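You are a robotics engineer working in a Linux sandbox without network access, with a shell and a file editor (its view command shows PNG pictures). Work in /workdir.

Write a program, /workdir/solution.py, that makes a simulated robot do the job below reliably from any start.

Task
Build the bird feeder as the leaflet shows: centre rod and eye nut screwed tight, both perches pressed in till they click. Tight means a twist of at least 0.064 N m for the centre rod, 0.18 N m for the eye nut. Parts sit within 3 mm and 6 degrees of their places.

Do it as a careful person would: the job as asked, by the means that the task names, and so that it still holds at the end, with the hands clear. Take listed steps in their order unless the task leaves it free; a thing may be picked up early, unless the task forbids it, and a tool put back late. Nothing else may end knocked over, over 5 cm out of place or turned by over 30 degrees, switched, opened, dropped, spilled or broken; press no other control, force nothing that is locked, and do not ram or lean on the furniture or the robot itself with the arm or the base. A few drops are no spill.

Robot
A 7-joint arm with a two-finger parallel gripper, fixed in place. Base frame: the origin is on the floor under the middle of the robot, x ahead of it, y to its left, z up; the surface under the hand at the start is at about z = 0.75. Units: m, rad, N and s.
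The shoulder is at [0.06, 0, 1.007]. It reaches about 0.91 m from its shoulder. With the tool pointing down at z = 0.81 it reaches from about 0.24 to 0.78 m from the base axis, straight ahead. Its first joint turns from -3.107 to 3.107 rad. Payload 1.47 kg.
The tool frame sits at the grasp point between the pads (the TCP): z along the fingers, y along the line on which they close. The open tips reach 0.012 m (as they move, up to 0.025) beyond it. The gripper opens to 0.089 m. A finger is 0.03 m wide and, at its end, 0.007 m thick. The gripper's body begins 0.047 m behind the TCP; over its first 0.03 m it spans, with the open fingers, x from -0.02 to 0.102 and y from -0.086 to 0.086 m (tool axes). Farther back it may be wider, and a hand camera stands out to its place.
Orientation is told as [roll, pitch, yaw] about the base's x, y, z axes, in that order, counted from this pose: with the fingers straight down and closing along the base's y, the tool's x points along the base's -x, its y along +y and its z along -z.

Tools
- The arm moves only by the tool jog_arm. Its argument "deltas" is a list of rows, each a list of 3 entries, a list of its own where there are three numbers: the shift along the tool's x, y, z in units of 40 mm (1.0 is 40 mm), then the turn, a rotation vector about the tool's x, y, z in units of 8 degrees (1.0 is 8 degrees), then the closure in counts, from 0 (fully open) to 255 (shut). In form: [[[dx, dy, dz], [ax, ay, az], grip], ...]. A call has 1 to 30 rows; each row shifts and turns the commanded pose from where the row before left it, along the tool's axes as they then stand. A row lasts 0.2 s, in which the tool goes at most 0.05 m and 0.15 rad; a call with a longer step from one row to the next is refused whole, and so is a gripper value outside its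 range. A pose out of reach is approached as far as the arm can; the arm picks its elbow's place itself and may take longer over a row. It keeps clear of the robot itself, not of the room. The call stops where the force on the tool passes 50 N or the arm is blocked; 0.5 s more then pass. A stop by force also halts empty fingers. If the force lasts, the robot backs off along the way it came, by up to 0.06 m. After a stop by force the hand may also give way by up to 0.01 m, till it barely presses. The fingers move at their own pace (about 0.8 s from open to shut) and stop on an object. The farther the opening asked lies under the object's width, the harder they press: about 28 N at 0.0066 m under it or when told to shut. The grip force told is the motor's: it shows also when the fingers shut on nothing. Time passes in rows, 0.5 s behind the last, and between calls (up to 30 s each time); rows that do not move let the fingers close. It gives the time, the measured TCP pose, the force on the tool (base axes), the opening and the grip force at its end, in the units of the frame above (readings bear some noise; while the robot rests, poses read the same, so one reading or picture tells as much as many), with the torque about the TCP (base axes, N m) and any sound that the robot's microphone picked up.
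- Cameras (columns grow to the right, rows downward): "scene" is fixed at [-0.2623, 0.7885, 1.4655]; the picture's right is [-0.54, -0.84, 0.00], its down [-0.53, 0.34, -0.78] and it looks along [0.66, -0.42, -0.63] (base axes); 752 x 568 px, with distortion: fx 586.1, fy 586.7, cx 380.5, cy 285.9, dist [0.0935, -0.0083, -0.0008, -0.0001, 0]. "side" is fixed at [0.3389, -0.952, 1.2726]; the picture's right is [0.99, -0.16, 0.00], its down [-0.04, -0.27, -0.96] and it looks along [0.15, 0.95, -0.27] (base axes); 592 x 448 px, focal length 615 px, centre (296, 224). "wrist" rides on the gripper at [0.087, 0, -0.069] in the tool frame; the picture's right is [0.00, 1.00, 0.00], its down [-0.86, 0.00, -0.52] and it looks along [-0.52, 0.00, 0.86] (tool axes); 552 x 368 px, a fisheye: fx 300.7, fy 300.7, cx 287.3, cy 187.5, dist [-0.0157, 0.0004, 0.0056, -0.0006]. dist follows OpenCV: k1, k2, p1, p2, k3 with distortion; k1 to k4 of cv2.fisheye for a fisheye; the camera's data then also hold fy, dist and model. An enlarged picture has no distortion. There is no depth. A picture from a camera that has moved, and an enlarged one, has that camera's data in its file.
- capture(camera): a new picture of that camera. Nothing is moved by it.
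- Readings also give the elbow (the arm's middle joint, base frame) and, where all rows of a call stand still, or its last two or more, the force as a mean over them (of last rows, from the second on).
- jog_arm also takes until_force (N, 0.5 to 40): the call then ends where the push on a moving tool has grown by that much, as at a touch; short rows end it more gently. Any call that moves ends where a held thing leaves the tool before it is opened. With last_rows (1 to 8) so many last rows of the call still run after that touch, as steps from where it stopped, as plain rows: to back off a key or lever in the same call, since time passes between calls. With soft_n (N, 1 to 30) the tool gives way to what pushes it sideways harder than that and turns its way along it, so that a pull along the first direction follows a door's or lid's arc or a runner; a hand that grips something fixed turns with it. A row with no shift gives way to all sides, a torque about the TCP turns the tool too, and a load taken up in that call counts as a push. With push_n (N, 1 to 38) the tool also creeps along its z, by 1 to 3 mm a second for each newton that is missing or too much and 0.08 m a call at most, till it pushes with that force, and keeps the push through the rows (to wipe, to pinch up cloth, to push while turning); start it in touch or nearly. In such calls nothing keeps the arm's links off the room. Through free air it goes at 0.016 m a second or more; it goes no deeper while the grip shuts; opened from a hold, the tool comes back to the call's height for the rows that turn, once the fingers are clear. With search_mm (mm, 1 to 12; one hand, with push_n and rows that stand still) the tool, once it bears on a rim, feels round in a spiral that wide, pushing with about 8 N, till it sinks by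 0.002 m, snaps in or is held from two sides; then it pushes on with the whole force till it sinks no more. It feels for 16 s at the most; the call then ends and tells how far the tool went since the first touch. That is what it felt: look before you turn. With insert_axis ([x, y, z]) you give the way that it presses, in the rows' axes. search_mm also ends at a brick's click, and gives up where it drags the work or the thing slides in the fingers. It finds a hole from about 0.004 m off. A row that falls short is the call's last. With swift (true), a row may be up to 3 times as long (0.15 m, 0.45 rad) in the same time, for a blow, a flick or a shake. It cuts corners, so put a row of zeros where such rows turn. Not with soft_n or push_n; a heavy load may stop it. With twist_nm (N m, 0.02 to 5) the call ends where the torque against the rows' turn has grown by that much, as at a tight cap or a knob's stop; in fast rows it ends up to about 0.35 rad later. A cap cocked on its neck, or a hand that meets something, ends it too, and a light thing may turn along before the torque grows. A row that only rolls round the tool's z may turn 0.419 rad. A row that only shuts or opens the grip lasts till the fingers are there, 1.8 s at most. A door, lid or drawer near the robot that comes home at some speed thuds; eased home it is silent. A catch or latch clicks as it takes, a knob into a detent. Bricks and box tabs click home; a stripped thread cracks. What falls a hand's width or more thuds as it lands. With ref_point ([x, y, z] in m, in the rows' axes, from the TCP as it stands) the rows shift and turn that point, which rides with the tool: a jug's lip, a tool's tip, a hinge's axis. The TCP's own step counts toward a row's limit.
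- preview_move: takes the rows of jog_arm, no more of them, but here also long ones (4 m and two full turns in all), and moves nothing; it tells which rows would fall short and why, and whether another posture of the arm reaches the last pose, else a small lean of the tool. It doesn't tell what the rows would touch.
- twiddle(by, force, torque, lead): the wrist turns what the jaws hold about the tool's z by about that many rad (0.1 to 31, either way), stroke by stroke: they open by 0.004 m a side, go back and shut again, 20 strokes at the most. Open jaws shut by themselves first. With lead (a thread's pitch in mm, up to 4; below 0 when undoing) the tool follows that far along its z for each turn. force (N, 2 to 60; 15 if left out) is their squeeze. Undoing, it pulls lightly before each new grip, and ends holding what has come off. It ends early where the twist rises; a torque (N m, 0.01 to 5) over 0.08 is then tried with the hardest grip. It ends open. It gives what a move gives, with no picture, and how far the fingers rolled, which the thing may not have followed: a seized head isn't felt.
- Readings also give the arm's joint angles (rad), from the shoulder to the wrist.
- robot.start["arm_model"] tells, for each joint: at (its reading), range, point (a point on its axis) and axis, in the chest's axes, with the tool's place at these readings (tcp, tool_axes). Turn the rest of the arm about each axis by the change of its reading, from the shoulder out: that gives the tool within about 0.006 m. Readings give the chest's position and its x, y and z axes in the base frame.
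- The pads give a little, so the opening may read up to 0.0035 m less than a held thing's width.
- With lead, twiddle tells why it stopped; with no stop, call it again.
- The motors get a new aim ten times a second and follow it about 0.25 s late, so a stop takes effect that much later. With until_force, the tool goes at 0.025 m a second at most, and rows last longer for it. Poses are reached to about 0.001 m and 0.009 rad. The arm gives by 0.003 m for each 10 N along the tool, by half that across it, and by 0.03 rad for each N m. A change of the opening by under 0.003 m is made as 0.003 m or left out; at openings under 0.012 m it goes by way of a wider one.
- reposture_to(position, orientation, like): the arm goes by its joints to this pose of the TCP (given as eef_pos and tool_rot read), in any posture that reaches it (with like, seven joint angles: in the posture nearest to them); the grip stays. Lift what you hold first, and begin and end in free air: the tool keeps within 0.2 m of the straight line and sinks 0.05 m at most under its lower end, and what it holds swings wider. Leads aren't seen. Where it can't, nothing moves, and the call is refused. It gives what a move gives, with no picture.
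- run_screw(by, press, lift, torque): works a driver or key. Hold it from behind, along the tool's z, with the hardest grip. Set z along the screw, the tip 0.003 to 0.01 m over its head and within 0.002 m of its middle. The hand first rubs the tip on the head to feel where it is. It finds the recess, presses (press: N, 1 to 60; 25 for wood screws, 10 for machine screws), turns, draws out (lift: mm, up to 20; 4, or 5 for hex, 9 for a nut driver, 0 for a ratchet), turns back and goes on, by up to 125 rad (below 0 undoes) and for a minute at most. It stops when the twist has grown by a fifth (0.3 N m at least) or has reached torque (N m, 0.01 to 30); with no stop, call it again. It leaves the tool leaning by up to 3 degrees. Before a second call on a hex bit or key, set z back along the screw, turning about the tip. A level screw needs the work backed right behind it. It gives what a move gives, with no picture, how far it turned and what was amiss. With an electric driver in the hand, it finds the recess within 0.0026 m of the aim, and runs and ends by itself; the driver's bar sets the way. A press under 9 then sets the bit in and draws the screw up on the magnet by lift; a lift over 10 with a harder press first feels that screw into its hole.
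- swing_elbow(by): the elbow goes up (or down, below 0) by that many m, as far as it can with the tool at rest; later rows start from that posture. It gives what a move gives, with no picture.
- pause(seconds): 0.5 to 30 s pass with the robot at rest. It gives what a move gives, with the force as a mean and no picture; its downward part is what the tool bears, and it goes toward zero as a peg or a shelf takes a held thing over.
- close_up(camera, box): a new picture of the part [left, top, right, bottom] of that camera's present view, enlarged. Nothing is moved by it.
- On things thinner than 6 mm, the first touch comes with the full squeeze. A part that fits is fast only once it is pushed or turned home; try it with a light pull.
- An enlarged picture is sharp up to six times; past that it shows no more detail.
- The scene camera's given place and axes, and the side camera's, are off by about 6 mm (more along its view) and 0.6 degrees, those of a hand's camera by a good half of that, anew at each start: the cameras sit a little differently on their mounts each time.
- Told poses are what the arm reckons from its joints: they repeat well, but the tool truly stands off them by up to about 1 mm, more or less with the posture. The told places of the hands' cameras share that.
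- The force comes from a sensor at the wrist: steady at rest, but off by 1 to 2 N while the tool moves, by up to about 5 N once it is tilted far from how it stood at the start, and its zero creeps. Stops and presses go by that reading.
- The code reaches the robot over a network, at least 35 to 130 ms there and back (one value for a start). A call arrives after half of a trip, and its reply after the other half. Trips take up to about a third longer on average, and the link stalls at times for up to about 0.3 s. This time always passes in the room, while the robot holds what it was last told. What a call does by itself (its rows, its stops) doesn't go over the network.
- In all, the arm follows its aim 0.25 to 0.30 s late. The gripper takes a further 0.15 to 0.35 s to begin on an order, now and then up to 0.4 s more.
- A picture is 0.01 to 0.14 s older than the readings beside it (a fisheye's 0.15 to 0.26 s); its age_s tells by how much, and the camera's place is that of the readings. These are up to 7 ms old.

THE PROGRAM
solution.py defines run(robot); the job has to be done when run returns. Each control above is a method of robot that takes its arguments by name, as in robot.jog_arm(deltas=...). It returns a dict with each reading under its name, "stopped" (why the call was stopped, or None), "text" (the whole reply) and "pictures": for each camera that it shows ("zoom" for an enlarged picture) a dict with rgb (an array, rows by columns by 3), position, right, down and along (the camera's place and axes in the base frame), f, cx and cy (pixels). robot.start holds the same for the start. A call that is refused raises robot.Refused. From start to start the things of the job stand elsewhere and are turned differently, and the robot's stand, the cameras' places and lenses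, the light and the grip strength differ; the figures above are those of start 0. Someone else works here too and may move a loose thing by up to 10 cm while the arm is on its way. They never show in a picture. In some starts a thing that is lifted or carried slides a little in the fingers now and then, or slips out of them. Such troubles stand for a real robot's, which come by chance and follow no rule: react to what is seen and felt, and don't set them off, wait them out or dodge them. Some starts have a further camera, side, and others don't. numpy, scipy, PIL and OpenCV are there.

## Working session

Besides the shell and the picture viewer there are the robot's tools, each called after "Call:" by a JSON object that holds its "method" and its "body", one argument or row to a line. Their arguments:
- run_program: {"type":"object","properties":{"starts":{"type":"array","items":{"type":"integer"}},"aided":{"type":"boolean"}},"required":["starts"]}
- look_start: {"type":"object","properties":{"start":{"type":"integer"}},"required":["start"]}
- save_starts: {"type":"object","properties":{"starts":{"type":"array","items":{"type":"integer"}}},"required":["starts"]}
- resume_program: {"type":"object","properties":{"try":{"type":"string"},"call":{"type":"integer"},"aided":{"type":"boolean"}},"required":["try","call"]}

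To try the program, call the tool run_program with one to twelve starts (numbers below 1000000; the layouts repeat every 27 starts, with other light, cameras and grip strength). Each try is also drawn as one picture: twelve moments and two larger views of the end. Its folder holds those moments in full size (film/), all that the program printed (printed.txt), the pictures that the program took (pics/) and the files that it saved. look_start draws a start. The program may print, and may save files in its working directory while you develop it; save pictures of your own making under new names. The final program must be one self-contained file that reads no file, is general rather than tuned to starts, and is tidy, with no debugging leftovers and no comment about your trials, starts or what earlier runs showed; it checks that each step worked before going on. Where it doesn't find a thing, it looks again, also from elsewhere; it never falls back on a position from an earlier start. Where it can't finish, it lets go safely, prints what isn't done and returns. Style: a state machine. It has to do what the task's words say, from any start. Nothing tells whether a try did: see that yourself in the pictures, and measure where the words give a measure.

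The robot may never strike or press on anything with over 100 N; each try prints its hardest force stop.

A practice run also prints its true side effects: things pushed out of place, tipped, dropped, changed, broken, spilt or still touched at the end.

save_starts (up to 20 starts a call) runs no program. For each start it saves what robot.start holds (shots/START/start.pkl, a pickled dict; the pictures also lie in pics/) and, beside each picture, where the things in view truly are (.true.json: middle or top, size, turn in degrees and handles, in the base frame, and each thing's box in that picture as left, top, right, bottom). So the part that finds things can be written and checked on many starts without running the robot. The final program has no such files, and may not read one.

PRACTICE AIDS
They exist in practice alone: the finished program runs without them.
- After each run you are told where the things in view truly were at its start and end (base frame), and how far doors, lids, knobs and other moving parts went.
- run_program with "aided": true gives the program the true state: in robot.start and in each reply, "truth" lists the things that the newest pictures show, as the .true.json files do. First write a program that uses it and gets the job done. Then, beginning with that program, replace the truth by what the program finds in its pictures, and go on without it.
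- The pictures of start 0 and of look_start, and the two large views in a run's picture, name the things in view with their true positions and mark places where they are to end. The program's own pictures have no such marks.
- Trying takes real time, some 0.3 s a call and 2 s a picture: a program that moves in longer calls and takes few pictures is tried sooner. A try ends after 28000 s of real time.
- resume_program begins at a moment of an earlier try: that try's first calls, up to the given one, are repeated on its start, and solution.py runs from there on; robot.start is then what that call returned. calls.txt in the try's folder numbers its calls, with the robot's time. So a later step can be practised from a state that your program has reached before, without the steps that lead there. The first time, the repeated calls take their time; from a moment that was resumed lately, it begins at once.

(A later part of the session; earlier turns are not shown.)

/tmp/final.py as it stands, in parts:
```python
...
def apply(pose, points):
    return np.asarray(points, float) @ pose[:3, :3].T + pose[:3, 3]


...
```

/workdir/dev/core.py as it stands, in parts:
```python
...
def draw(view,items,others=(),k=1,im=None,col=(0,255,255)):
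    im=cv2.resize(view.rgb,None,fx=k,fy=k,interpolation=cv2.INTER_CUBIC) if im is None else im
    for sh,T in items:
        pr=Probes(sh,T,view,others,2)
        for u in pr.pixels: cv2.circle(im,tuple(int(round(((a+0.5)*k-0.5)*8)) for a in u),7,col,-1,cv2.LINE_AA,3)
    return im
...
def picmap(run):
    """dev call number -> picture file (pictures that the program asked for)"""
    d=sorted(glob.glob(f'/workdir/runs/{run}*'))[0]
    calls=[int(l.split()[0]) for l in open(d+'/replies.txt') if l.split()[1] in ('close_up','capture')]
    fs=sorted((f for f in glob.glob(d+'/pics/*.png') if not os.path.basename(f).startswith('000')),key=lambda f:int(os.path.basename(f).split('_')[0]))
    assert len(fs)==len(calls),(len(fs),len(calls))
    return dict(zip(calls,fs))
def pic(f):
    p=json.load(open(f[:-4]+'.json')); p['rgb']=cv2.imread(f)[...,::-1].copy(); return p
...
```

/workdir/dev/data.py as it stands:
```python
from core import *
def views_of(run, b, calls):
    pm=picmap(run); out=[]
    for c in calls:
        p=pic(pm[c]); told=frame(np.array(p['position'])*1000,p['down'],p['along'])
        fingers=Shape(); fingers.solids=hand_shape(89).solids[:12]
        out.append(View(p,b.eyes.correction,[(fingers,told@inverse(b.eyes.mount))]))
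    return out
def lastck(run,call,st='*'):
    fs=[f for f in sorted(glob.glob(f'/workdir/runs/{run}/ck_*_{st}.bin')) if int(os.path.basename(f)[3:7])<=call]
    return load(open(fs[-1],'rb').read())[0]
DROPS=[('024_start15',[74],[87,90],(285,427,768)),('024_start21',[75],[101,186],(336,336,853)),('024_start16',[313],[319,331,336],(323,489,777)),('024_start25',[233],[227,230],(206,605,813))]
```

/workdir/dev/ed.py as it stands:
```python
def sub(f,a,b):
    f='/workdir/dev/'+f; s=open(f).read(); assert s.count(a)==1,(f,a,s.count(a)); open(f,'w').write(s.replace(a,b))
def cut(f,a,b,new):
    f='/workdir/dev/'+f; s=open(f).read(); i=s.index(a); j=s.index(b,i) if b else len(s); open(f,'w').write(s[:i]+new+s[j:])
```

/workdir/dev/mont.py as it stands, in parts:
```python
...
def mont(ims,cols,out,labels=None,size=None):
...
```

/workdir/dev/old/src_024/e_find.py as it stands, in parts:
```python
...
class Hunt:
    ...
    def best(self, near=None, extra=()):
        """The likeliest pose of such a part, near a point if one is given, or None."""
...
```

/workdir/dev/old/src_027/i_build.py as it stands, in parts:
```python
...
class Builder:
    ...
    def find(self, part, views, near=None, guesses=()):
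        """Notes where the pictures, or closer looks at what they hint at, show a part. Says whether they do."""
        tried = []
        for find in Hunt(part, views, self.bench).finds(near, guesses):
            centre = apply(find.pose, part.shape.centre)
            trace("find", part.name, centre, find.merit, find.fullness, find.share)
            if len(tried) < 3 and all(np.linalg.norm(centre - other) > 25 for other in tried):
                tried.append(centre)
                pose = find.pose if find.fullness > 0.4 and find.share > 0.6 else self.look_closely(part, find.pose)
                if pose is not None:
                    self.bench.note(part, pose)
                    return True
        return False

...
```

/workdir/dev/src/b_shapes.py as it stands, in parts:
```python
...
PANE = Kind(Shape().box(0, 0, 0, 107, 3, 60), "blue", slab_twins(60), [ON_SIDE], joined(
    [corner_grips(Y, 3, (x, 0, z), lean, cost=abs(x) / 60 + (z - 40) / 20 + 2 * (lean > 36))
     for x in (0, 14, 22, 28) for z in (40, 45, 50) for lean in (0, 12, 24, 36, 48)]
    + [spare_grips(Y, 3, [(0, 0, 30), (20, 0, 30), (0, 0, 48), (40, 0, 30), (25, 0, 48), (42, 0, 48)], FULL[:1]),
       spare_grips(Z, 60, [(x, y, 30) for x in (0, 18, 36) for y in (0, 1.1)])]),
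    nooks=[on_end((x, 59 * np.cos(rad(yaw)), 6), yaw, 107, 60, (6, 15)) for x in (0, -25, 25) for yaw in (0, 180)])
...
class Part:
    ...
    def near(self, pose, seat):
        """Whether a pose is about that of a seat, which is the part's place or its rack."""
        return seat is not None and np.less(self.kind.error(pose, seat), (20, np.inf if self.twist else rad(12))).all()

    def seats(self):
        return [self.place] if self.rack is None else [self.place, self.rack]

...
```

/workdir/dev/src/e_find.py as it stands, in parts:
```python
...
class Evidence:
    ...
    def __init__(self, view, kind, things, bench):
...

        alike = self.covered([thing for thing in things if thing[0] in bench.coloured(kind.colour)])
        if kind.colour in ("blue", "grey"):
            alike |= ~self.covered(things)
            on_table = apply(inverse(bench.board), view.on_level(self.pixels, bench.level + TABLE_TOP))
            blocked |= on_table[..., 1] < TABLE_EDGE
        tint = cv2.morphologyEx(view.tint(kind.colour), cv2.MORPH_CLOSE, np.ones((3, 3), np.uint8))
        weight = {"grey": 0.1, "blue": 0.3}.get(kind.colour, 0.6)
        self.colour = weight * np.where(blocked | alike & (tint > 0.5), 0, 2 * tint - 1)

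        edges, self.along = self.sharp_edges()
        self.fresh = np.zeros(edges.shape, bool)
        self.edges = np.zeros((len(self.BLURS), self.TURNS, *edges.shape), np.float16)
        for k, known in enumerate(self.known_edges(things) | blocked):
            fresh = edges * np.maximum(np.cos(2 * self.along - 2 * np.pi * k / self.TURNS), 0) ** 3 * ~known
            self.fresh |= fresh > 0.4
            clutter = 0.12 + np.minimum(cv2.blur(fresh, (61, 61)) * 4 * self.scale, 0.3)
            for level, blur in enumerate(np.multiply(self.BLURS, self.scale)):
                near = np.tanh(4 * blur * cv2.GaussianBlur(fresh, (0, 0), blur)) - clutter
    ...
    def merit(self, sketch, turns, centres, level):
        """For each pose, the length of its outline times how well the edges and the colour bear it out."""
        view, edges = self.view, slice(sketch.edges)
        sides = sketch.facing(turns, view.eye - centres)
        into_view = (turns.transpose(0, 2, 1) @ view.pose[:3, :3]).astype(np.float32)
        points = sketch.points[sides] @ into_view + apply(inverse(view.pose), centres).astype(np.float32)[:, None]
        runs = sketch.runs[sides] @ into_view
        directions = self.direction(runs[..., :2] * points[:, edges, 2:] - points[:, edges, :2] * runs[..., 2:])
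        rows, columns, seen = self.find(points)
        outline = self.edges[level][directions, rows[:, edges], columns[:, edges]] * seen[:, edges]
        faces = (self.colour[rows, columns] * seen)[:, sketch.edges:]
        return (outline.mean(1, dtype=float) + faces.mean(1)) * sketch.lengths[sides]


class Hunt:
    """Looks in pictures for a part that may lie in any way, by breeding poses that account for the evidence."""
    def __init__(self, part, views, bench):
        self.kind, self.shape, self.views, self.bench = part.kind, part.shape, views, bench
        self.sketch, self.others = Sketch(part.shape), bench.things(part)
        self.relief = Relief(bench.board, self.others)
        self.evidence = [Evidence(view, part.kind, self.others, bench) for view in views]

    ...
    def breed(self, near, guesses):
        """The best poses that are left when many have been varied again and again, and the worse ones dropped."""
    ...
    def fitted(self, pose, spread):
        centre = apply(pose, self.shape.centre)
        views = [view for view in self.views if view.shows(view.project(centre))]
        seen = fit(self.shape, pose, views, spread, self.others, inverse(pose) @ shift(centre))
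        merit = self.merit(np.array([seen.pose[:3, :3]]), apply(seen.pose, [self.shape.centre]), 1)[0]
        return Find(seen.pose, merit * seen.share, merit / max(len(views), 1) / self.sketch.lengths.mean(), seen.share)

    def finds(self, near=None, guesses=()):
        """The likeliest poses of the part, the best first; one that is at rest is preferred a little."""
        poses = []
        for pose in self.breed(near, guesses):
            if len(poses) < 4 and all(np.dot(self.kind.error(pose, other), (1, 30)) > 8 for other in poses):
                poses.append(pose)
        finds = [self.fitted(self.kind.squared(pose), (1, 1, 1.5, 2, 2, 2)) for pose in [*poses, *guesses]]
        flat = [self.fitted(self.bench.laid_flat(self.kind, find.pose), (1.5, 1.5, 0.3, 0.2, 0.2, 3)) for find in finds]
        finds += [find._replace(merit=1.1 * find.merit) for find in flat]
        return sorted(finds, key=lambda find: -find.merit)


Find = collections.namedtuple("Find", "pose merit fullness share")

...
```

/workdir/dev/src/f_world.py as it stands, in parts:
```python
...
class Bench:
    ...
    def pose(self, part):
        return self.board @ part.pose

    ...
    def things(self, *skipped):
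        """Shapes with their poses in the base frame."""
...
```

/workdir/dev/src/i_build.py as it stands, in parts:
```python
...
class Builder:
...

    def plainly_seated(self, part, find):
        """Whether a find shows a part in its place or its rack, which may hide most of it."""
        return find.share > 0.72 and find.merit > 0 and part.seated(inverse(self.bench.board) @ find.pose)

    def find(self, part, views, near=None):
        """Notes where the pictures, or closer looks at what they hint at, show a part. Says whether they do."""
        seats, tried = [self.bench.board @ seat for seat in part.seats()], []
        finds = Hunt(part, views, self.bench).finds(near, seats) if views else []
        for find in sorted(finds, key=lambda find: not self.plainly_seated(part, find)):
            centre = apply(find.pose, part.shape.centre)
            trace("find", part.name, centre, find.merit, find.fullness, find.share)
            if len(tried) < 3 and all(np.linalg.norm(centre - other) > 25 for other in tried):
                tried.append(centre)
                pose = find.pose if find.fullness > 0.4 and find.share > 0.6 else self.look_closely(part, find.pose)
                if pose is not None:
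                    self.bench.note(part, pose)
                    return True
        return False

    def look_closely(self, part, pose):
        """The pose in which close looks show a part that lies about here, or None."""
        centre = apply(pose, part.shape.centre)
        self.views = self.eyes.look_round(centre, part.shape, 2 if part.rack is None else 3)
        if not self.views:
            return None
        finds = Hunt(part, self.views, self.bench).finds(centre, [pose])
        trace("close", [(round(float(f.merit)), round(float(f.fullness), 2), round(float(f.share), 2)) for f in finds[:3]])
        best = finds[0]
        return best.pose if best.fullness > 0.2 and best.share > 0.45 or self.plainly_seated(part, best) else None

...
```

```bash
cd /workdir/dev; awk '/\[35[0-9]\]/{p=1} p' /workdir/runs/029_start1086/trace.txt | head -70 | cut -c1-200; cat > t33.py <<'E'
from data import *
run=sys.argv[1]; pm=picmap(run); calls=[c for c in pm if int(sys.argv[2])<=c<=int(sys.argv[3])]
mont([pic(pm[c])['rgb'] for c in calls],int(sys.argv[4]),int(sys.argv[5]),[str(c) for c in calls]) if 0 else None
print(calls)
E
cat mont.py; python t33.py 029_start1086 355 430 400 4
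```

```text
    [350] t=586 lift second pane
    in hand 0.69 0.72 177.68 [0.08 0.14 0.01] [ 2.44  0.    4.33  0.    0.68 -0.  ] 
    [355] t=588 carry second pane
    heard: thud
    SETBACK it slipped out of the fingers
    [356] t=592 recover second pane
    [358] t=595 search second pane
    find second pane [230.38 637.91 778.31] 760.86 0.75 0.84
    [371] t=618 locate second pane
    close [(691, 0.74, 0.78), (676, 0.72, 0.78), (166, 0.44, 0.31)]
    moved [-0.21  0.59 -0.15  0.42  0.01  0.51] 
    [382] t=641 take second pane
    plan 17.63 False True 60 [36  0 30] [-0.5   0.87  0.  ] 0.00 [-0.   -1.   -0.04] [0.99 0.11 0.  ]
    hover 0.75 [ 0.3  -0.28  0.61 -0.04 -0.16 -0.02]
    gap 60.10 [ 0.02 -0.04  0.06] [-0.39 -0.19 -0.2   0.29  0.25 -0.12] None
    [389] t=660 lift second pane
    in hand 0.70 0.73 163.65 [ 0.02 -0.12 -0.34 -0.04 -0.22 -0.29 -0.34 -0.32] [-2.36 -0.    1.95 -0.   -0.18  0.  ] 
    [394] t=663 carry second pane
    [397] t=675 line_up second pane
    floor 0.90 155.70 [ 0.05 -1.14 -0.03 -0.   -0.    0.19]
    in hand 0.73 0.81 287.83 [ 0.05  0.04 -0.15 -0.27 -0.25 -0.3  -0.39 -0.31] [-5.2  -0.    4.22 -0.   -0.35  0.  ] 
    [402] t=676 measure second pane
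    in hand 0.79 0.79 287.99 [ 0.    0.01 -0.53 -0.37 -0.44 -0.57 -0.51 -0.51] [-1.28  0.    0.57  0.    0.01  0.  ] 
    [407] t=684 carry second pane
    [410] t=693 line_up second pane
    floor 0.84 151.54 [-0.09  0.74  0.15  0.   -0.   -0.04]
    in hand 0.86 0.85 270.92 [-0.   -0.   -0.23 -0.31 -0.4  -0.45 -0.48 -0.43] [-2.72 -0.    2.24 -0.   -0.11  0.  ] 
    [415] t=694 set_down second pane
    set -0.60 [-0.85  0.72 -0.65 -0.16  0.1  -0.24] [-0.2  0.  -0.1] 60.10 stopped in row 19: t
    [418] t=703 locate second pane
    close [(127, 0.12, 0.85), (117, 0.53, 0.56), (40, 0.17, 0.57)]
    SETBACK it is not where it was
    [430] t=726 recover second pane
    [432] t=733 search second pane
    find second pane [228.14 291.75 764.02] 119.27 0.18 0.55
    close [(74, 0.19, 0.32), (56, 0.13, 0.36), (41, 0.11, 0.32)]
    find second pane [214.77 306.22 769.7 ] 92.74 0.17 0.47
    find second pane [229.91 291.49 770.69] 90.88 0.15 0.51
    find second pane [221.44 298.58 767.84] 85.55 0.19 0.38
    find second pane [245.47 721.06 797.18] 0.00 0.00 0.00
    close [(113, 0.38, 0.75), (108, 0.36, 0.75), (102, 0.38, 0.67)]
    [467] t=809 locate second pane
    close [(49, 0.06, 0.57), (47, 0.1, 0.56), (45, 0.06, 0.56)]
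    SETBACK it is not where it was
    [483] t=852 recover second pane
    [485] t=858 search second pane
    find second pane [404.44 661.03 759.94] 87.90 0.17 0.42
    close [(67, 0.1, 0.84), (34, 0.06, 0.48), (33, 0.06, 0.44)]
    find second pane [399.1  666.21 759.61] 81.02 0.17 0.40
    find second pane [393.33 671.9  758.25] 77.52 0.16 0.40
    find second pane [387.68 677.54 758.  ] 75.66 0.15 0.41
    find second pane [387.68 677.23 751.68] 39.78 0.09 0.33
    find second pane [404.78 660.06 751.68] 39.29 0.09 0.33
    find second pane [398.65 665.95 751.54] 11.21 0.02 0.38
    find second pane [393.52 671.27 751.64] 10.77 0.02 0.34
    find second pane [343.85 401.48 824.15] 0.00 0.00 0.00
    close [(94, 0.35, 0.67), (83, 0.32, 0.65), (72, 0.24, 0.67)]
    [521] t=948 locate second pane
    close [(49, 0.13, 0.32), (49, 0.14, 0.3), (42, 0.1, 0.35)]
    SETBACK it is not where it was
    [532] t=969 recover second pane
    [534] t=976 search second pane
    find second pane [220.18 299.59 765.14] 109.55 0.17 0.55
    close [(56, 0.18, 0.25), (49, 0.14, 0.29), (41, 0.13, 0.26)]
    find second pane [230.34 290.36 768.97] 105.58 0.16 0.55
    find second pane [227.23 292.35 764.51] 99.89 0.17 0.48
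    find second pane [227.53 291.11 758.98] 35.93 0.07 0.42
    find second pane [245.47 721.06 797.18] 0.00 0.00 0.00
    close [(116, 0.4, 0.73), (111, 0.37, 0.76), (106, 0.39, 0.68)]
    [566] t=1045 locate second pane
import sys, pickle, numpy as np
from PIL import Image, ImageDraw
def mont(ims,cols,out,labels=None,size=None):
    ims=[Image.fromarray(i) if isinstance(i,np.ndarray) else i for i in ims]
    if size: ims=[i.resize((size,int(size*i.height/i.width)),Image.LANCZOS) for i in ims]
    w=max(i.width for i in ims); h=max(i.height for i in ims)
    W=Image.new('RGB',(w*cols,h*((len(ims)+cols-1)//cols)))
    for j,i in enumerate(ims):
        W.paste(i,((j%cols)*w,(j//cols)*h))
        if labels: ImageDraw.Draw(W).text(((j%cols)*w+3,(j//cols)*h+3),str(labels[j]),fill=(255,0,255))
    W.save(out)
if __name__=='__main__':
    L=pickle.load(open(sys.argv[1],'rb')); idx=[int(x) for x in sys.argv[3].split(',')]
    mont([L[i-1]['pic']['rgb'] for i in idx],int(sys.argv[2]),'/tmp/a.png',idx,int(sys.argv[4]) if len(sys.argv)>4 else None)
[355, 362, 367, 371, 374, 379, 382, 387, 392, 393, 394, 399, 400, 401, 402, 405, 406, 407, 412, 413, 414, 415, 424, 427, 430]
```

```bash
cd /workdir/dev; cat > t33.py <<'E'
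from data import *
run='029_start1086'
b=lastck(run,418,'locate'); part=b.part; P=b.bench.pose(part); print(part.pose.round(2))
vs=views_of(run,b,[424,427,430])
fs=Hunt(part,vs,b.bench).finds(apply(P,part.shape.centre),[P])
for f in fs: print(round(f.merit),round(f.fullness,2),round(f.share,2),apply(f.pose,part.shape.centre),f.pose[2,:3])
ims=[v.rgb for v in vs]+[draw(v,[(part.shape,fs[0].pose)],b.bench.things(part)) for v in vs]
mont(ims,3,'/tmp/a.png',None,520)
E
python t33.py
```

```text
[[ -0.     0.    -1.    54.86]
 [ -0.26   0.97   0.   -72.59]
 [  0.97   0.26   0.    57.56]
 [  0.     0.     0.     1.  ]]
103 0.52 0.49 [235.86 288.49 775.89] [ 0.05  0.93 -0.37]
40 0.07 0.5 [332.83 357.08 820.58] [0.96 0.29 0.01]
0 0.0 0.22 [228.64 292.86 751.73] [0. 1. 0.]
0 0.48 0.0 [218.95 304.83 775.76] [ 0.01  0.92 -0.39]
0 0.47 0.0 [225.14 296.71 769.37] [-0.02 -0.99  0.16]
0 0.44 0.0 [229.54 293.   773.01] [-0.02  0.96  0.28]
0 -0.03 0.0 [225.14 296.71 751.71] [ 0. -1. -0.]
0 -0.0 0.16 [236.09 288.76 751.69] [0. 1. 0.]
-2 -0.01 0.27 [218.05 305.72 751.75] [ 0.  1. -0.]
-109 -0.29 0.28 [330.7  357.85 781.71] [ 0.  1. -0.]
```

View /tmp/a.png

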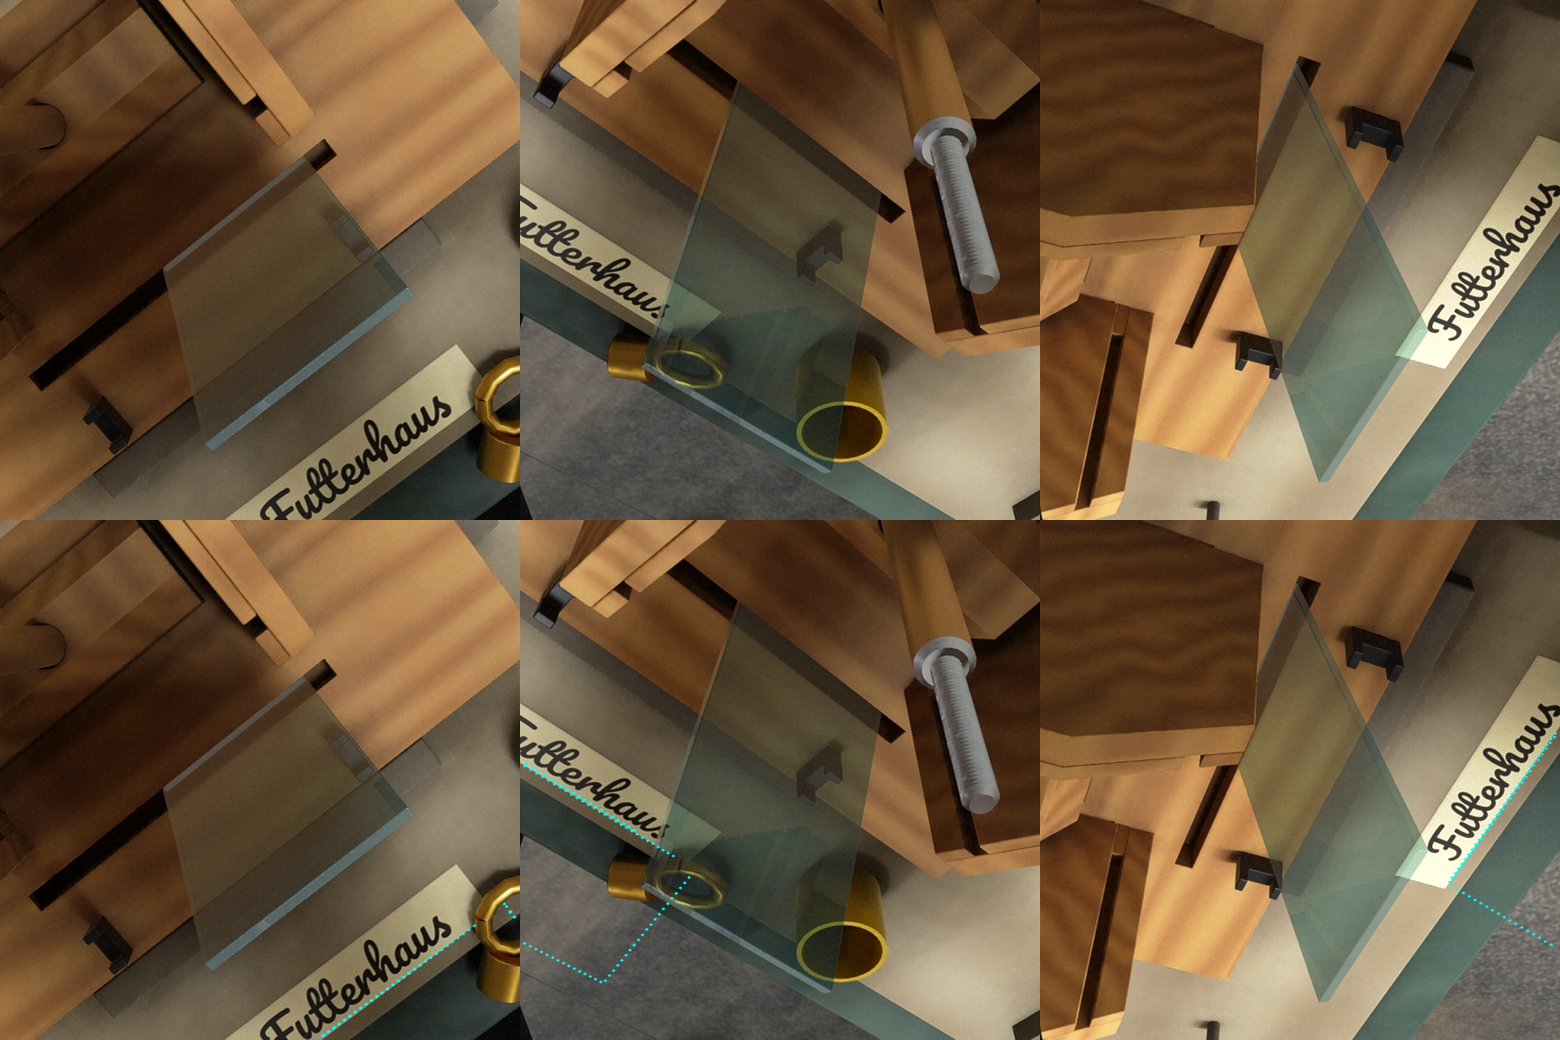

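```bash
cd /workdir/dev; cat > t33.py <<'E'
from data import *
ims=[]
for run,c0,calls in (('029_start1086',418,[424,427,436,367]),('024_start16',313,[313,319]),('022_start15',724,[724,729])):
    b=lastck(run,c0); pm=picmap(run); calls=[min(pm,key=lambda k:abs(k-c)) for c in calls]
    for v in views_of(run,b,calls):
        r,g,bl=np.moveaxis(np.log(v.smooth+6),-1,0); warm=r-g
        w=cv2.applyColorMap(np.clip((warm+0.5)*255/1.1,0,255).astype(np.uint8),cv2.COLORMAP_TURBO)[...,::-1].copy()
        ims+=[v.rgb,w]
mont(ims,4,'/tmp/a.png',None,400)
E
python t33.py
```

```text
(no output)
```

View /tmp/a.png

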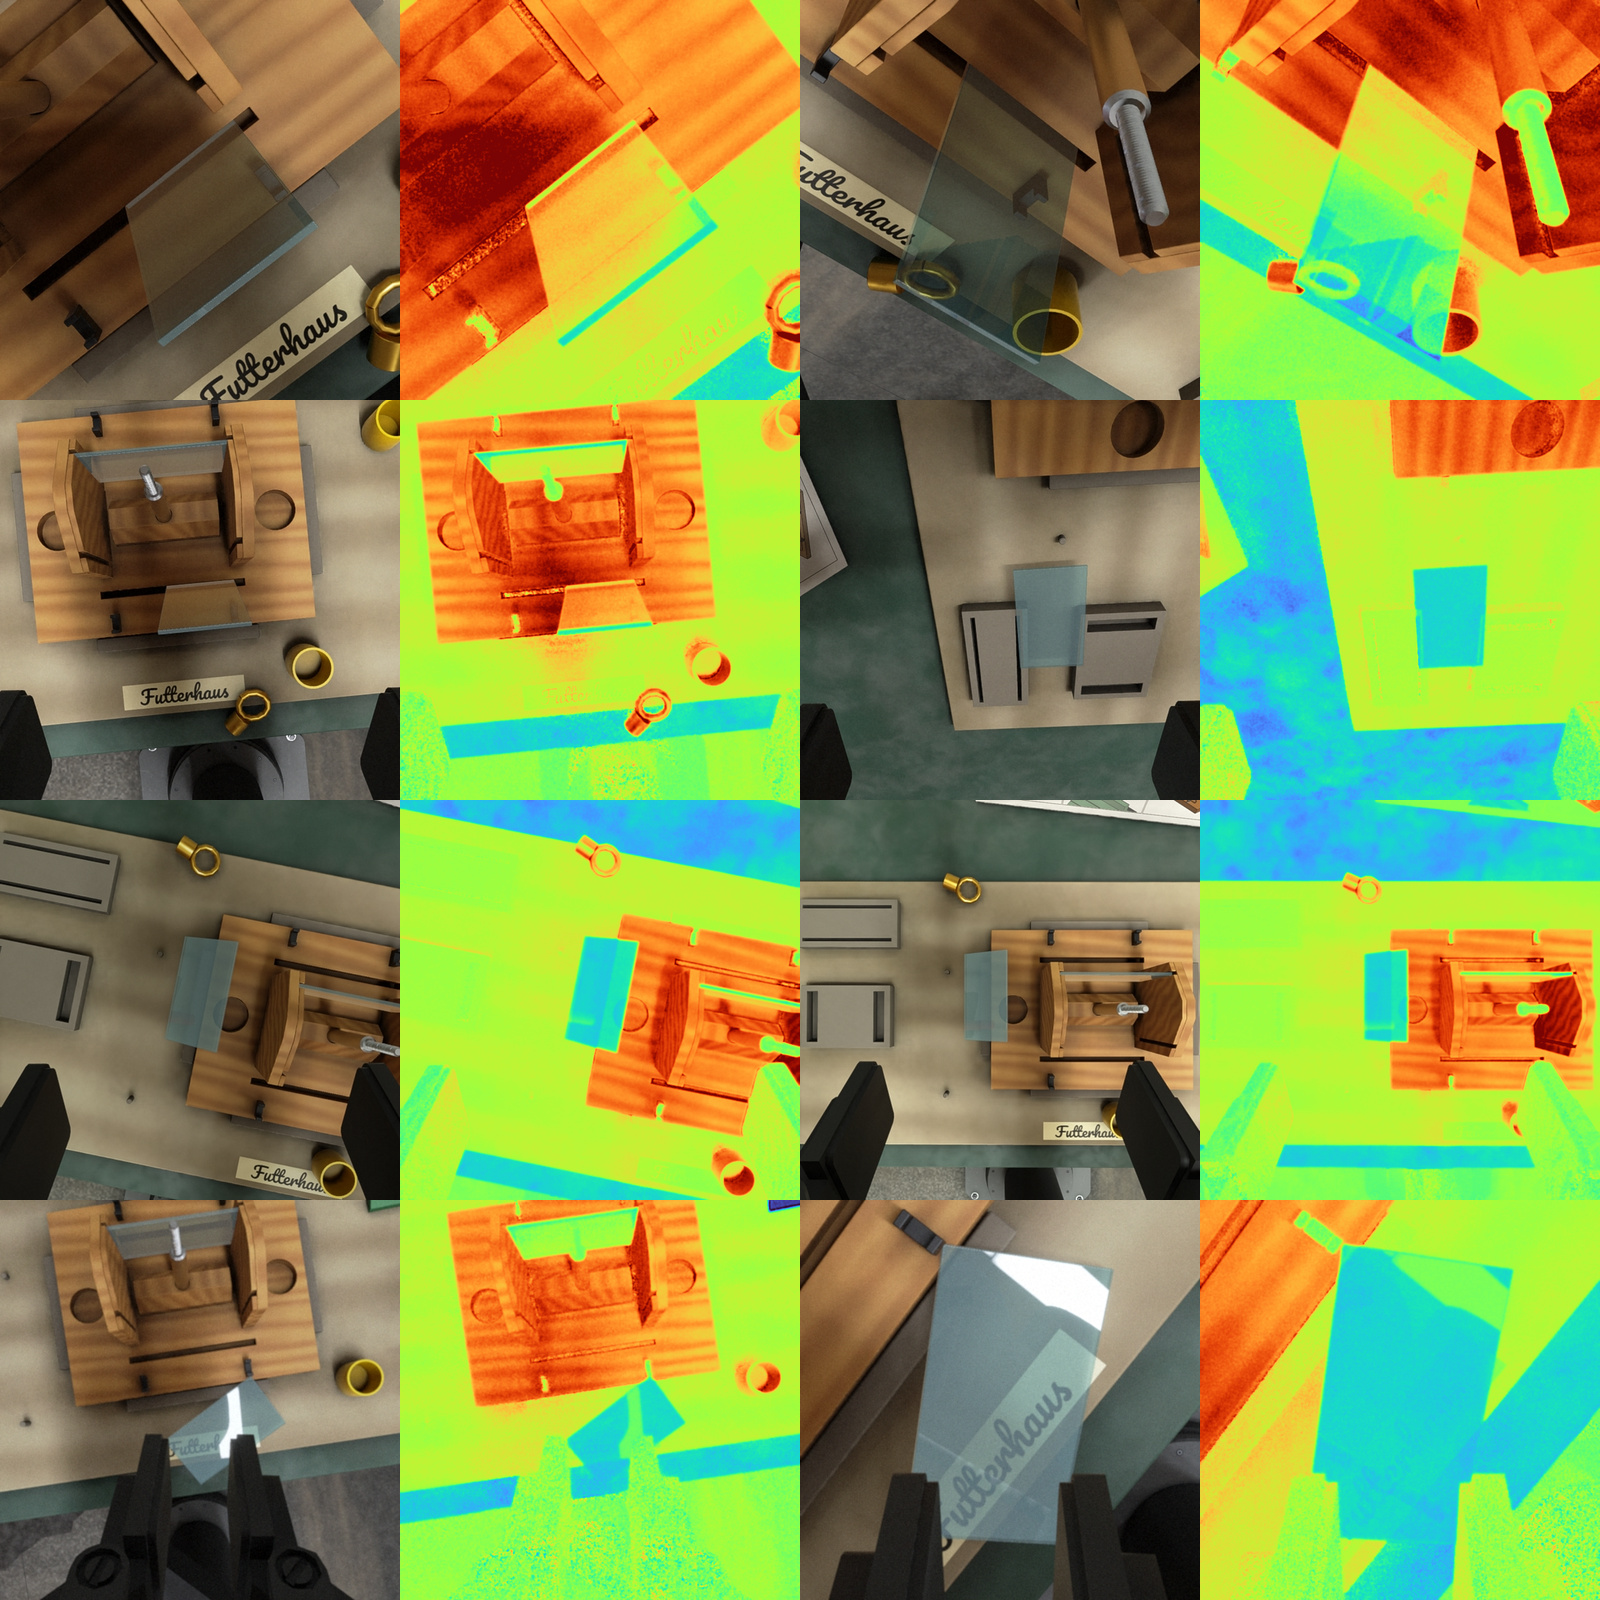

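```bash
cd /workdir/dev; cat > e.py <<'E'
from ed import *
sub('src/e_find.py','''        self.colour = weight * np.where(blocked | alike & (tint > 0.5), 0, 2 * tint - 1)
''','''        self.colour = weight * np.where(blocked | alike & (tint > 0.5), 0, 2 * tint - 1)
        self.clear = kind is PANE
''')
sub('src/e_find.py','''        """For each pose, the length of its outline times how well the edges and the colour bear it out."""
''','''        """For each pose, the length of its outline times how well the edges and the colour bear it out.

        A clear pane is only bound to show its colour where it faces up.
        """
''')
sub('src/e_find.py','''        faces = (self.colour[rows, columns] * seen)[:, sketch.edges:]
''','''        faces = (self.colour[rows, columns] * seen)[:, sketch.edges:]
        if self.clear:
            faces = np.maximum(faces, -0.4 * turns[:, 2, 1:2] ** 2)
''')
sub('src/e_find.py','''        self.kind, self.shape, self.views, self.bench = part.kind, part.shape, views, bench
''','''        self.part, self.kind, self.shape, self.views, self.bench = part, part.kind, part.shape, views, bench
        self.seats = [bench.board @ seat for seat in (*part.seats(), *(nook.settled for nook in part.kind.nooks))]
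''')
sub('src/e_find.py','''        return Find(seen.pose, merit * seen.share, merit / max(len(views), 1) / self.sketch.lengths.mean(), seen.share)

    def finds(self, near=None, guesses=()):
        """The likeliest poses of the part, the best first; one that is at rest is preferred a little."""
        poses = []
        for pose in self.breed(near, guesses):
''','''        fullness = merit / max(len(views), 1) / self.sketch.lengths.mean()
        seated = seen.share > 0.72 and fullness > 0.1 and any(self.part.near(seen.pose, seat) for seat in self.seats)
        return Find(seen.pose, merit * seen.share, fullness, seen.share, seated)

    def finds(self, near=None, guesses=()):
        """The likeliest poses of the part, the best first.

        One that is at rest is preferred a little, and a clear fit in a seat, which may hide much of it, a lot.
        """
        poses = []
        for pose in self.breed(near, guesses) if self.views else ():
''')
sub('src/e_find.py','''        return sorted(finds, key=lambda find: -find.merit)


Find = collections.namedtuple("Find", "pose merit fullness share")''','''        finds += [find for seat in self.seats if (find := self.fitted(seat, (3, 3, 3, 4, 4, 4))).seated]
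        return sorted(finds, key=lambda find: -find.merit * (1 + 2 * find.seated))


Find = collections.namedtuple("Find", "pose merit fullness share seated")''')
cut('src/i_build.py','    def plainly_seated(self','    def find(self, part','')
sub('src/i_build.py','''        seats, tried = [self.bench.board @ seat for seat in part.seats()], []
        finds = Hunt(part, views, self.bench).finds(near, seats) if views else []
        for find in sorted(finds, key=lambda find: not self.plainly_seated(part, find)):
''','''        tried = []
        for find in Hunt(part, views, self.bench).finds(near):
''')
sub('src/i_build.py',' or self.plainly_seated(part, best) else None',' or best.seated else None')
E
PYTHONPATH=. python e.py; cat > t34.py <<'E'
from data import *
R='029_start1086'
C=[(R,418,[424,427,430],(334,356,819)),(R,432,(433,446),(334,356,819)),(R,485,(486,499),(334,356,819)),(R,534,(535,548),(334,356,819)),(R,358,[362,367,371],(230,638,778)),(R,371,[374,379,382],(230,638,778)),
('027_start21',284,[287,291,296],(426,343,824)),('027_start21',284,(297,345),(426,343,824)),('024_start16',313,[313,319,331,336],(323,489,777)),('022_start15',724,[724,729,732],(318,203,770))]
for run,c0,calls,tr in C:
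    b=lastck(run,c0); part=b.part; pm=picmap(run)
    if isinstance(calls,tuple): calls=[c for c in pm if calls[0]<=c<=calls[1]]
    groups=[calls] if len(calls)<5 else [calls[k:k+3] for k in range(0,len(calls)-2,3)]
    for g in groups:
        vs=views_of(run,b,g); t=time.time(); fs=Hunt(part,vs,b.bench).finds(np.array(tr,float)+30)
        print(run,g,f'{time.time()-t:.0f}s',[(round(f.merit),round(float(f.fullness),2),round(float(f.share),2),'S'*bool(f.seated),round(np.linalg.norm(apply(f.pose,part.shape.centre)-tr))) for f in fs[:4]],flush=True)
E
python t34.py
```

```text
029_start1086 [424, 427, 430] 4s [(255, 0.28, 0.77, 'S', 4), (255, 0.28, 0.77, 'S', 4), (103, 0.21, 0.42, '', 31), (79, 0.17, 0.39, '', 20)]
029_start1086 [436, 439, 444] 4s [(180, 0.19, 0.78, 'S', 4), (154, 0.17, 0.76, 'S', 4), (130, 0.22, 0.49, '', 133), (112, 0.2, 0.47, '', 136)]
029_start1086 [489, 492, 499] 4s [(62, 0.13, 0.41, '', 322), (58, 0.12, 0.42, '', 314), (55, 0.12, 0.38, '', 321), (52, 0.09, 0.5, '', 276)]
029_start1086 [538, 541, 544, 547] 4s [(203, 0.19, 0.88, 'S', 4), (157, 0.18, 0.54, '', 136), (154, 0.18, 0.53, '', 140), (107, 0.15, 0.45, '', 137)]
029_start1086 [362, 367, 371] 3s [(673, 0.73, 0.77, '', 2), (367, 0.55, 0.56, '', 5), (260, 0.42, 0.52, '', 12), (256, 0.39, 0.54, '', 4)]
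029_start1086 [374, 379, 382] 3s [(651, 0.74, 0.73, '', 2), (138, 0.24, 0.48, '', 32), (133, 0.39, 0.29, '', 19), (104, 0.28, 0.28, '', 15)]
027_start21 [287, 291, 296] 4s [(195, 0.21, 0.76, 'S', 2), (200, 0.29, 0.57, '', 14), (177, 0.22, 0.66, '', 3), (166, 0.2, 0.69, '', 9)]
027_start21 [300, 303, 306] 3s [(97, 0.2, 0.4, '', 193), (70, 0.15, 0.38, '', 193), (45, 0.19, 0.2, '', 236), (26, 0.11, 0.2, '', 233)]
027_start21 [309, 312, 315] 3s [(107, 0.21, 0.43, '', 197), (99, 0.19, 0.43, '', 197), (82, 0.15, 0.46, '', 195), (79, 0.15, 0.43, '', 197)]
027_start21 [319, 322, 325] 4s [(183, 0.19, 0.79, 'S', 3), (162, 0.16, 0.83, 'S', 3), (153, 0.2, 0.62, '', 10), (126, 0.18, 0.58, '', 7)]
027_start21 [329, 332, 337] 4s [(300, 0.39, 0.97, 'S', 14), (141, 0.18, 0.96, 'S', 2), (332, 0.44, 0.94, '', 15), (289, 0.39, 0.94, '', 18)]
024_start16 [313, 319, 331, 336] 4s [(1189, 0.85, 0.88, '', 2), (462, 0.33, 0.8, '', 15), (61, 0.1, 0.73, 'S', 196)]
022_start15 [724, 729, 732] 3s [(652, 0.72, 0.76, '', 1), (431, 0.56, 0.65, '', 4), (281, 0.48, 0.45, '', 6), (241, 0.41, 0.45, '', 6)]
```

```bash
cd /workdir/dev; awk '/\[4[67][0-9]\]/{p=1} p' /workdir/runs/029_start1091/trace.txt | head -130 | grep -v "floor 0\|stage" | cut -c1-170
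```

```text
    [461] t=730 release second trough board
    [464] t=734 check second trough board
    check 3 0.72 305.00 [ 0.65  0.39 -0.74 -0.02  0.04 -0.07] 
    [470] t=738 choose second trough board
    [470] t=738 locate first seed cup
    close [(394, 1.3, 0.64), (376, 1.31, 0.61), (350, 1.31, 0.63)]
    moved [-0.95  2.54  1.37  1.31 -0.15 -0.  ] 
    mark 0.58 0.51
    [481] t=762 take first seed cup
    plan 7.91 True False 34 [ 3.   0.  11.5] [-0.88  0.   -0.47] 0.00 [1. 0. 0.] [ 0. -0.  1.]
    hover 0.49 [-1.04 -1.1  -0.41  0.02 -0.03  0.19]
    gap 32.70 [0.02 0.11 0.24] [-0.06 -0.44 -0.03 -0.12 -0.19  0.09] None
    [487] t=773 lift first seed cup
    in hand 0.66 0.67 176.37 [ 0.01 -0.06 -0.36] [-0.06  0.    0.36 -0.    1.53 -0.  ] 
    [492] t=776 carry first seed cup
    [494] t=784 line_up first seed cup
    in hand 0.70 0.70 98.32 [ 0.   -0.   -0.29] [ 0.43 -0.    0.13  0.    0.32  0.  ] 
    [499] t=785 tilt_in first seed cup
    down -0.71 [ 0.18  0.61 -0.71  0.35  0.16  0.02] [0.4 0.5 0.4] 32.70 
    [504] t=792 release first seed cup
    [506] t=795 check first seed cup
    check 3 0.58 238.92 [-0.42  0.6  -0.23 -0.73 -1.02 -0.06] 
    mark 0.64 0.13
    SETBACK it does not sit in its place
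    [513] t=804 recover first seed cup
    [515] t=808 locate first seed cup
    close [(156, 0.86, 0.42), (142, 0.47, 0.71), (112, 0.77, 0.34)]
    SETBACK it is not where it was
    [524] t=819 recover first seed cup
    [526] t=824 search first seed cup
    find first seed cup [469.57 252.99 784.44] 267.66 0.62 0.67
    [537] t=842 locate first seed cup
    seen at 0.45 0.48 [-0.39  0.64 -0.44  1.25  0.55  1.38]
    moved [-0.69  1.7  -0.77  1.25  0.55  1.62] 
    mark 0.98 -0.02
    [544] t=857 take first seed cup
    plan 12.51 False True 34 [0. 0. 8.] [-0.  0.  1.] 0.00 [ 0.    0.02 -1.  ] [-0.  0. -1.]
    hover 0.61 [ 0.18  0.35 -0.27 -0.06  0.1   0.32]
    gap 33.50 [0.27 0.18 0.18] [ 0.32  0.45  0.69 -0.04  0.06  0.04] None
    [551] t=874 lift first seed cup
    in hand 0.74 0.75 130.10 [ 0.   -0.31 -0.18 -0.   -0.27 -0.35 -0.39 -0.27] [-2.1  -0.    0.64  0.    3.36  0.  ] 
    [556] t=876 carry first seed cup
    [561] t=888 line_up first seed cup
    in hand 0.73 0.78 117.42 [ 0.02  0.01 -0.36 -0.12 -0.31 -0.31 -0.31 -0.32] [-3.93  0.    2.4  -0.    2.9  -0.  ] 
    [565] t=889 set_down first seed cup
    set 0.79 [-0.32 -0.24  0.79  0.24 -0.08  0.02] [ 0.1 -0.2  0.5] 33.50 stopped in row 17: t
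    [568] t=897 locate first seed cup
    close [(274, 1.51, 0.42), (265, 1.55, 0.36), (241, 0.93, 0.6)]
    SETBACK it is not where it was
    [576] t=908 recover first seed cup
    [578] t=913 search first seed cup
    find first seed cup [ 69.86 465.67 777.77] 674.21 1.46 0.65
    [591] t=934 locate first seed cup
    close [(296, 1.51, 0.41), (296, 1.5, 0.46), (294, 1.49, 0.42)]
    SETBACK it is not where it was
    [597] t=947 recover first seed cup
    [599] t=952 search first seed cup
    find first seed cup [ 70.69 465.87 777.99] 704.26 1.50 0.66
    [609] t=968 locate first seed cup
    close [(275, 1.52, 0.42), (275, 1.54, 0.42), (257, 1.57, 0.35)]
    SETBACK it is not where it was
    [615] t=981 recover first seed cup
    [617] t=986 search first seed cup
    find first seed cup [ 70.34 465.85 777.74] 678.02 1.48 0.64
    [627] t=1001 locate first seed cup
    close [(298, 1.5, 0.42), (292, 1.53, 0.4), (288, 1.49, 0.45)]
    SETBACK it is not where it was
    [633] t=1014 recover first seed cup
    [635] t=1019 search first seed cup
    find first seed cup [ 70.04 465.78 778.  ] 694.72 1.48 0.66
    [648] t=1040 locate first seed cup
    close [(310, 1.52, 0.47), (308, 1.51, 0.48), (304, 1.51, 0.43)]
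    moved [ -0.05   0.14  -0.83   0.79   1.46 157.37] 
    mark 0.98 -0.03
    [654] t=1054 take first seed cup
    plan 10.28 False False 34 [ 0  0 16] [-0.71  0.    0.71] 0.00 [ 0.02 -0.   -1.  ] [1. 0. 0.]
    hover 0.97 [-0.45  0.87  0.21 -0.   -0.01 -2.97]
    gap 34.00 [ 0.06  0.33 -0.26] [-0.08 -0.   -0.01 -0.08  0.25 -0.06] None
    [661] t=1074 lift first seed cup
    in hand 0.54 0.66 83.23 [ 0.11 -0.02 -0.29] [-0.2  -0.   -0.18 -0.   -4.84 -0.  ] 
    [666] t=1077 carry first seed cup
    [669] t=1086 line_up first seed cup
    in hand 0.73 0.69 178.17 [-0.04 -0.29 -0.47] [-1.88 -0.    1.73  0.    1.19 -0.  ] 
    [673] t=1087 set_down first seed cup
    set 1.61 [-0.19  0.23  1.69  0.01  0.41  0.11] [0.1 0.1 0.4] 34.00 stopped in row 17: t
    [676] t=1095 locate first seed cup
    close [(424, 1.34, 0.67), (389, 1.32, 0.69), (324, 1.01, 0.68)]
    moved [   1.05    3.09   29.34    0.   -179.96   -0.81] 
    mark 0.77 0.20
    [688] t=1114 take first seed cup
    plan 10.58 True False 34 [ 8.   0.  11.5] [-0.71  0.   -0.71] 0.00 [ 1. -0.  0.] [ 0. -0.  1.]
    hover 0.82 [-0.59 -0.12 -1.12 -0.08 -0.   -0.1 ]
    gap 33.50 [ 0.45  0.52 -0.1 ] [ 0.78  0.44 -0.25 -0.06 -0.31 -0.23] None
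    [695] t=1127 lift first seed cup
    in hand 0.79 0.83 100.57 [ 0.15  0.15 -0.37] [-1.47 -0.    1.47  0.   -3.49 -0.  ] 
    [700] t=1130 carry first seed cup
    [705] t=1143 line_up first seed cup
    in hand 0.78 0.77 109.22 [-0.01 -0.42 -0.39] [-0.98 -0.    1.01  0.    1.04 -0.  ] 
    [710] t=1144 tilt_in first seed cup
    down -0.32 [ 0.81 -0.51 -0.32 -0.18  0.02 -0.2 ] [-1.1 -1.7  0.9] 33.20 
    [715] t=1151 release first seed cup
    [717] t=1154 check first seed cup
    check 3 0.89 251.54 [-0.13  0.37  0.61  0.03  0.16 -0.37] 
    mark 0.66 0.92
    [725] t=1160 choose first seed cup
    [725] t=1160 locate second seed cup
    close [(531, 1.42, 0.79), (526, 1.41, 0.79), (485, 1.41, 0.8)]
    moved [  -0.01   -1.57    0.83    0.1     0.06 -170.62] 
    mark 0.98 1.67
    [734] t=1172 take second seed cup
    plan 0.32 True False 34 [ 0  0 14] [ 0.  0. -1.] 0.00 [-0.  0.  1.] [ 0. -0.  1.]
    hover 0.81 [ 0.59 -0.14  0.37 -0.    0.15 -0.02]
    gap 33.50 [ 0.35  0.19 -0.11] [-0.34 -0.04 -0.05  0.16  0.11 -0.15] None
    [741] t=1186 lift second seed cup
    in hand 0.56 0.67 187.08 [ 0.1  -0.23 -0.26] [ 2.03 -0.   -1.39 -0.    1.49 -0.  ] 
    [746] t=1188 carry second seed cup
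    [751] t=1202 line_up second seed cup
    in hand 0.86 0.87 91.56 [ 0.   -0.14 -0.42] [-0.74 -0.    1.09 -0.   -0.51 -0.  ] 
```

```bash
cd /workdir/dev; grep -h "mark " /workdir/runs/02[24679]*/trace.txt | awk '{printf "%s/%s ",$2,$3}' | tr ' ' '\n' | sort -t/ -k2 -n | tr '\n' ' '; cat > t33.py <<'E'
from data import *
run='029_start1091'; pm=picmap(run); ims=[];lab=[]
for c in pm:
    if 471<=c<=486 or 506<=c<=513 or 592<=c<=597 or 677<=c<=688: ims.append(pic(pm[c])['rgb']); lab.append(c)
mont(ims,5,'/tmp/a.png',lab,320)
E
python t33.py
```

```text
0.98/-0.03 0.98/-0.02 0.64/0.13 0.77/0.20 0.56/0.23 0.77/0.25 0.56/0.29 0.58/0.30 0.59/0.34 0.72/0.34 0.58/0.51 0.77/0.69 0.77/0.74 0.68/0.79 0.72/0.83 0.65/0.84 0.67/0.85 0.67/0.85 0.66/0.89 0.67/0.89 0.77/0.91 0.66/0.92 0.75/0.93 0.67/0.94 0.72/0.94 0.70/0.99 0.68/1.04 0.65/1.08 0.78/1.08 0.68/1.18 0.68/1.18 0.67/1.23 0.66/1.24 0.68/1.27 0.66/1.29 0.66/1.31 0.68/1.31 0.66/1.32 0.67/1.33 0.66/1.34 0.79/1.35 0.66/1.36 0.68/1.36 0.68/1.36 0.76/1.36 0.67/1.40 0.98/1.44 0.98/1.49 0.98/1.53 0.98/1.54 0.98/1.57 0.99/1.57 0.98/1.59 0.98/1.60 0.98/1.62 0.98/1.63 0.98/1.63 0.98/1.63 0.98/1.63 0.99/1.63 0.98/1.67 0.98/1.67 0.98/1.69 0.98/1.69 0.98/1.69 0.98/1.70 0.98/1.72 0.98/1.75 0.98/1.78 0.99/1.78 0.98/1.80 0.98/1.83 
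```

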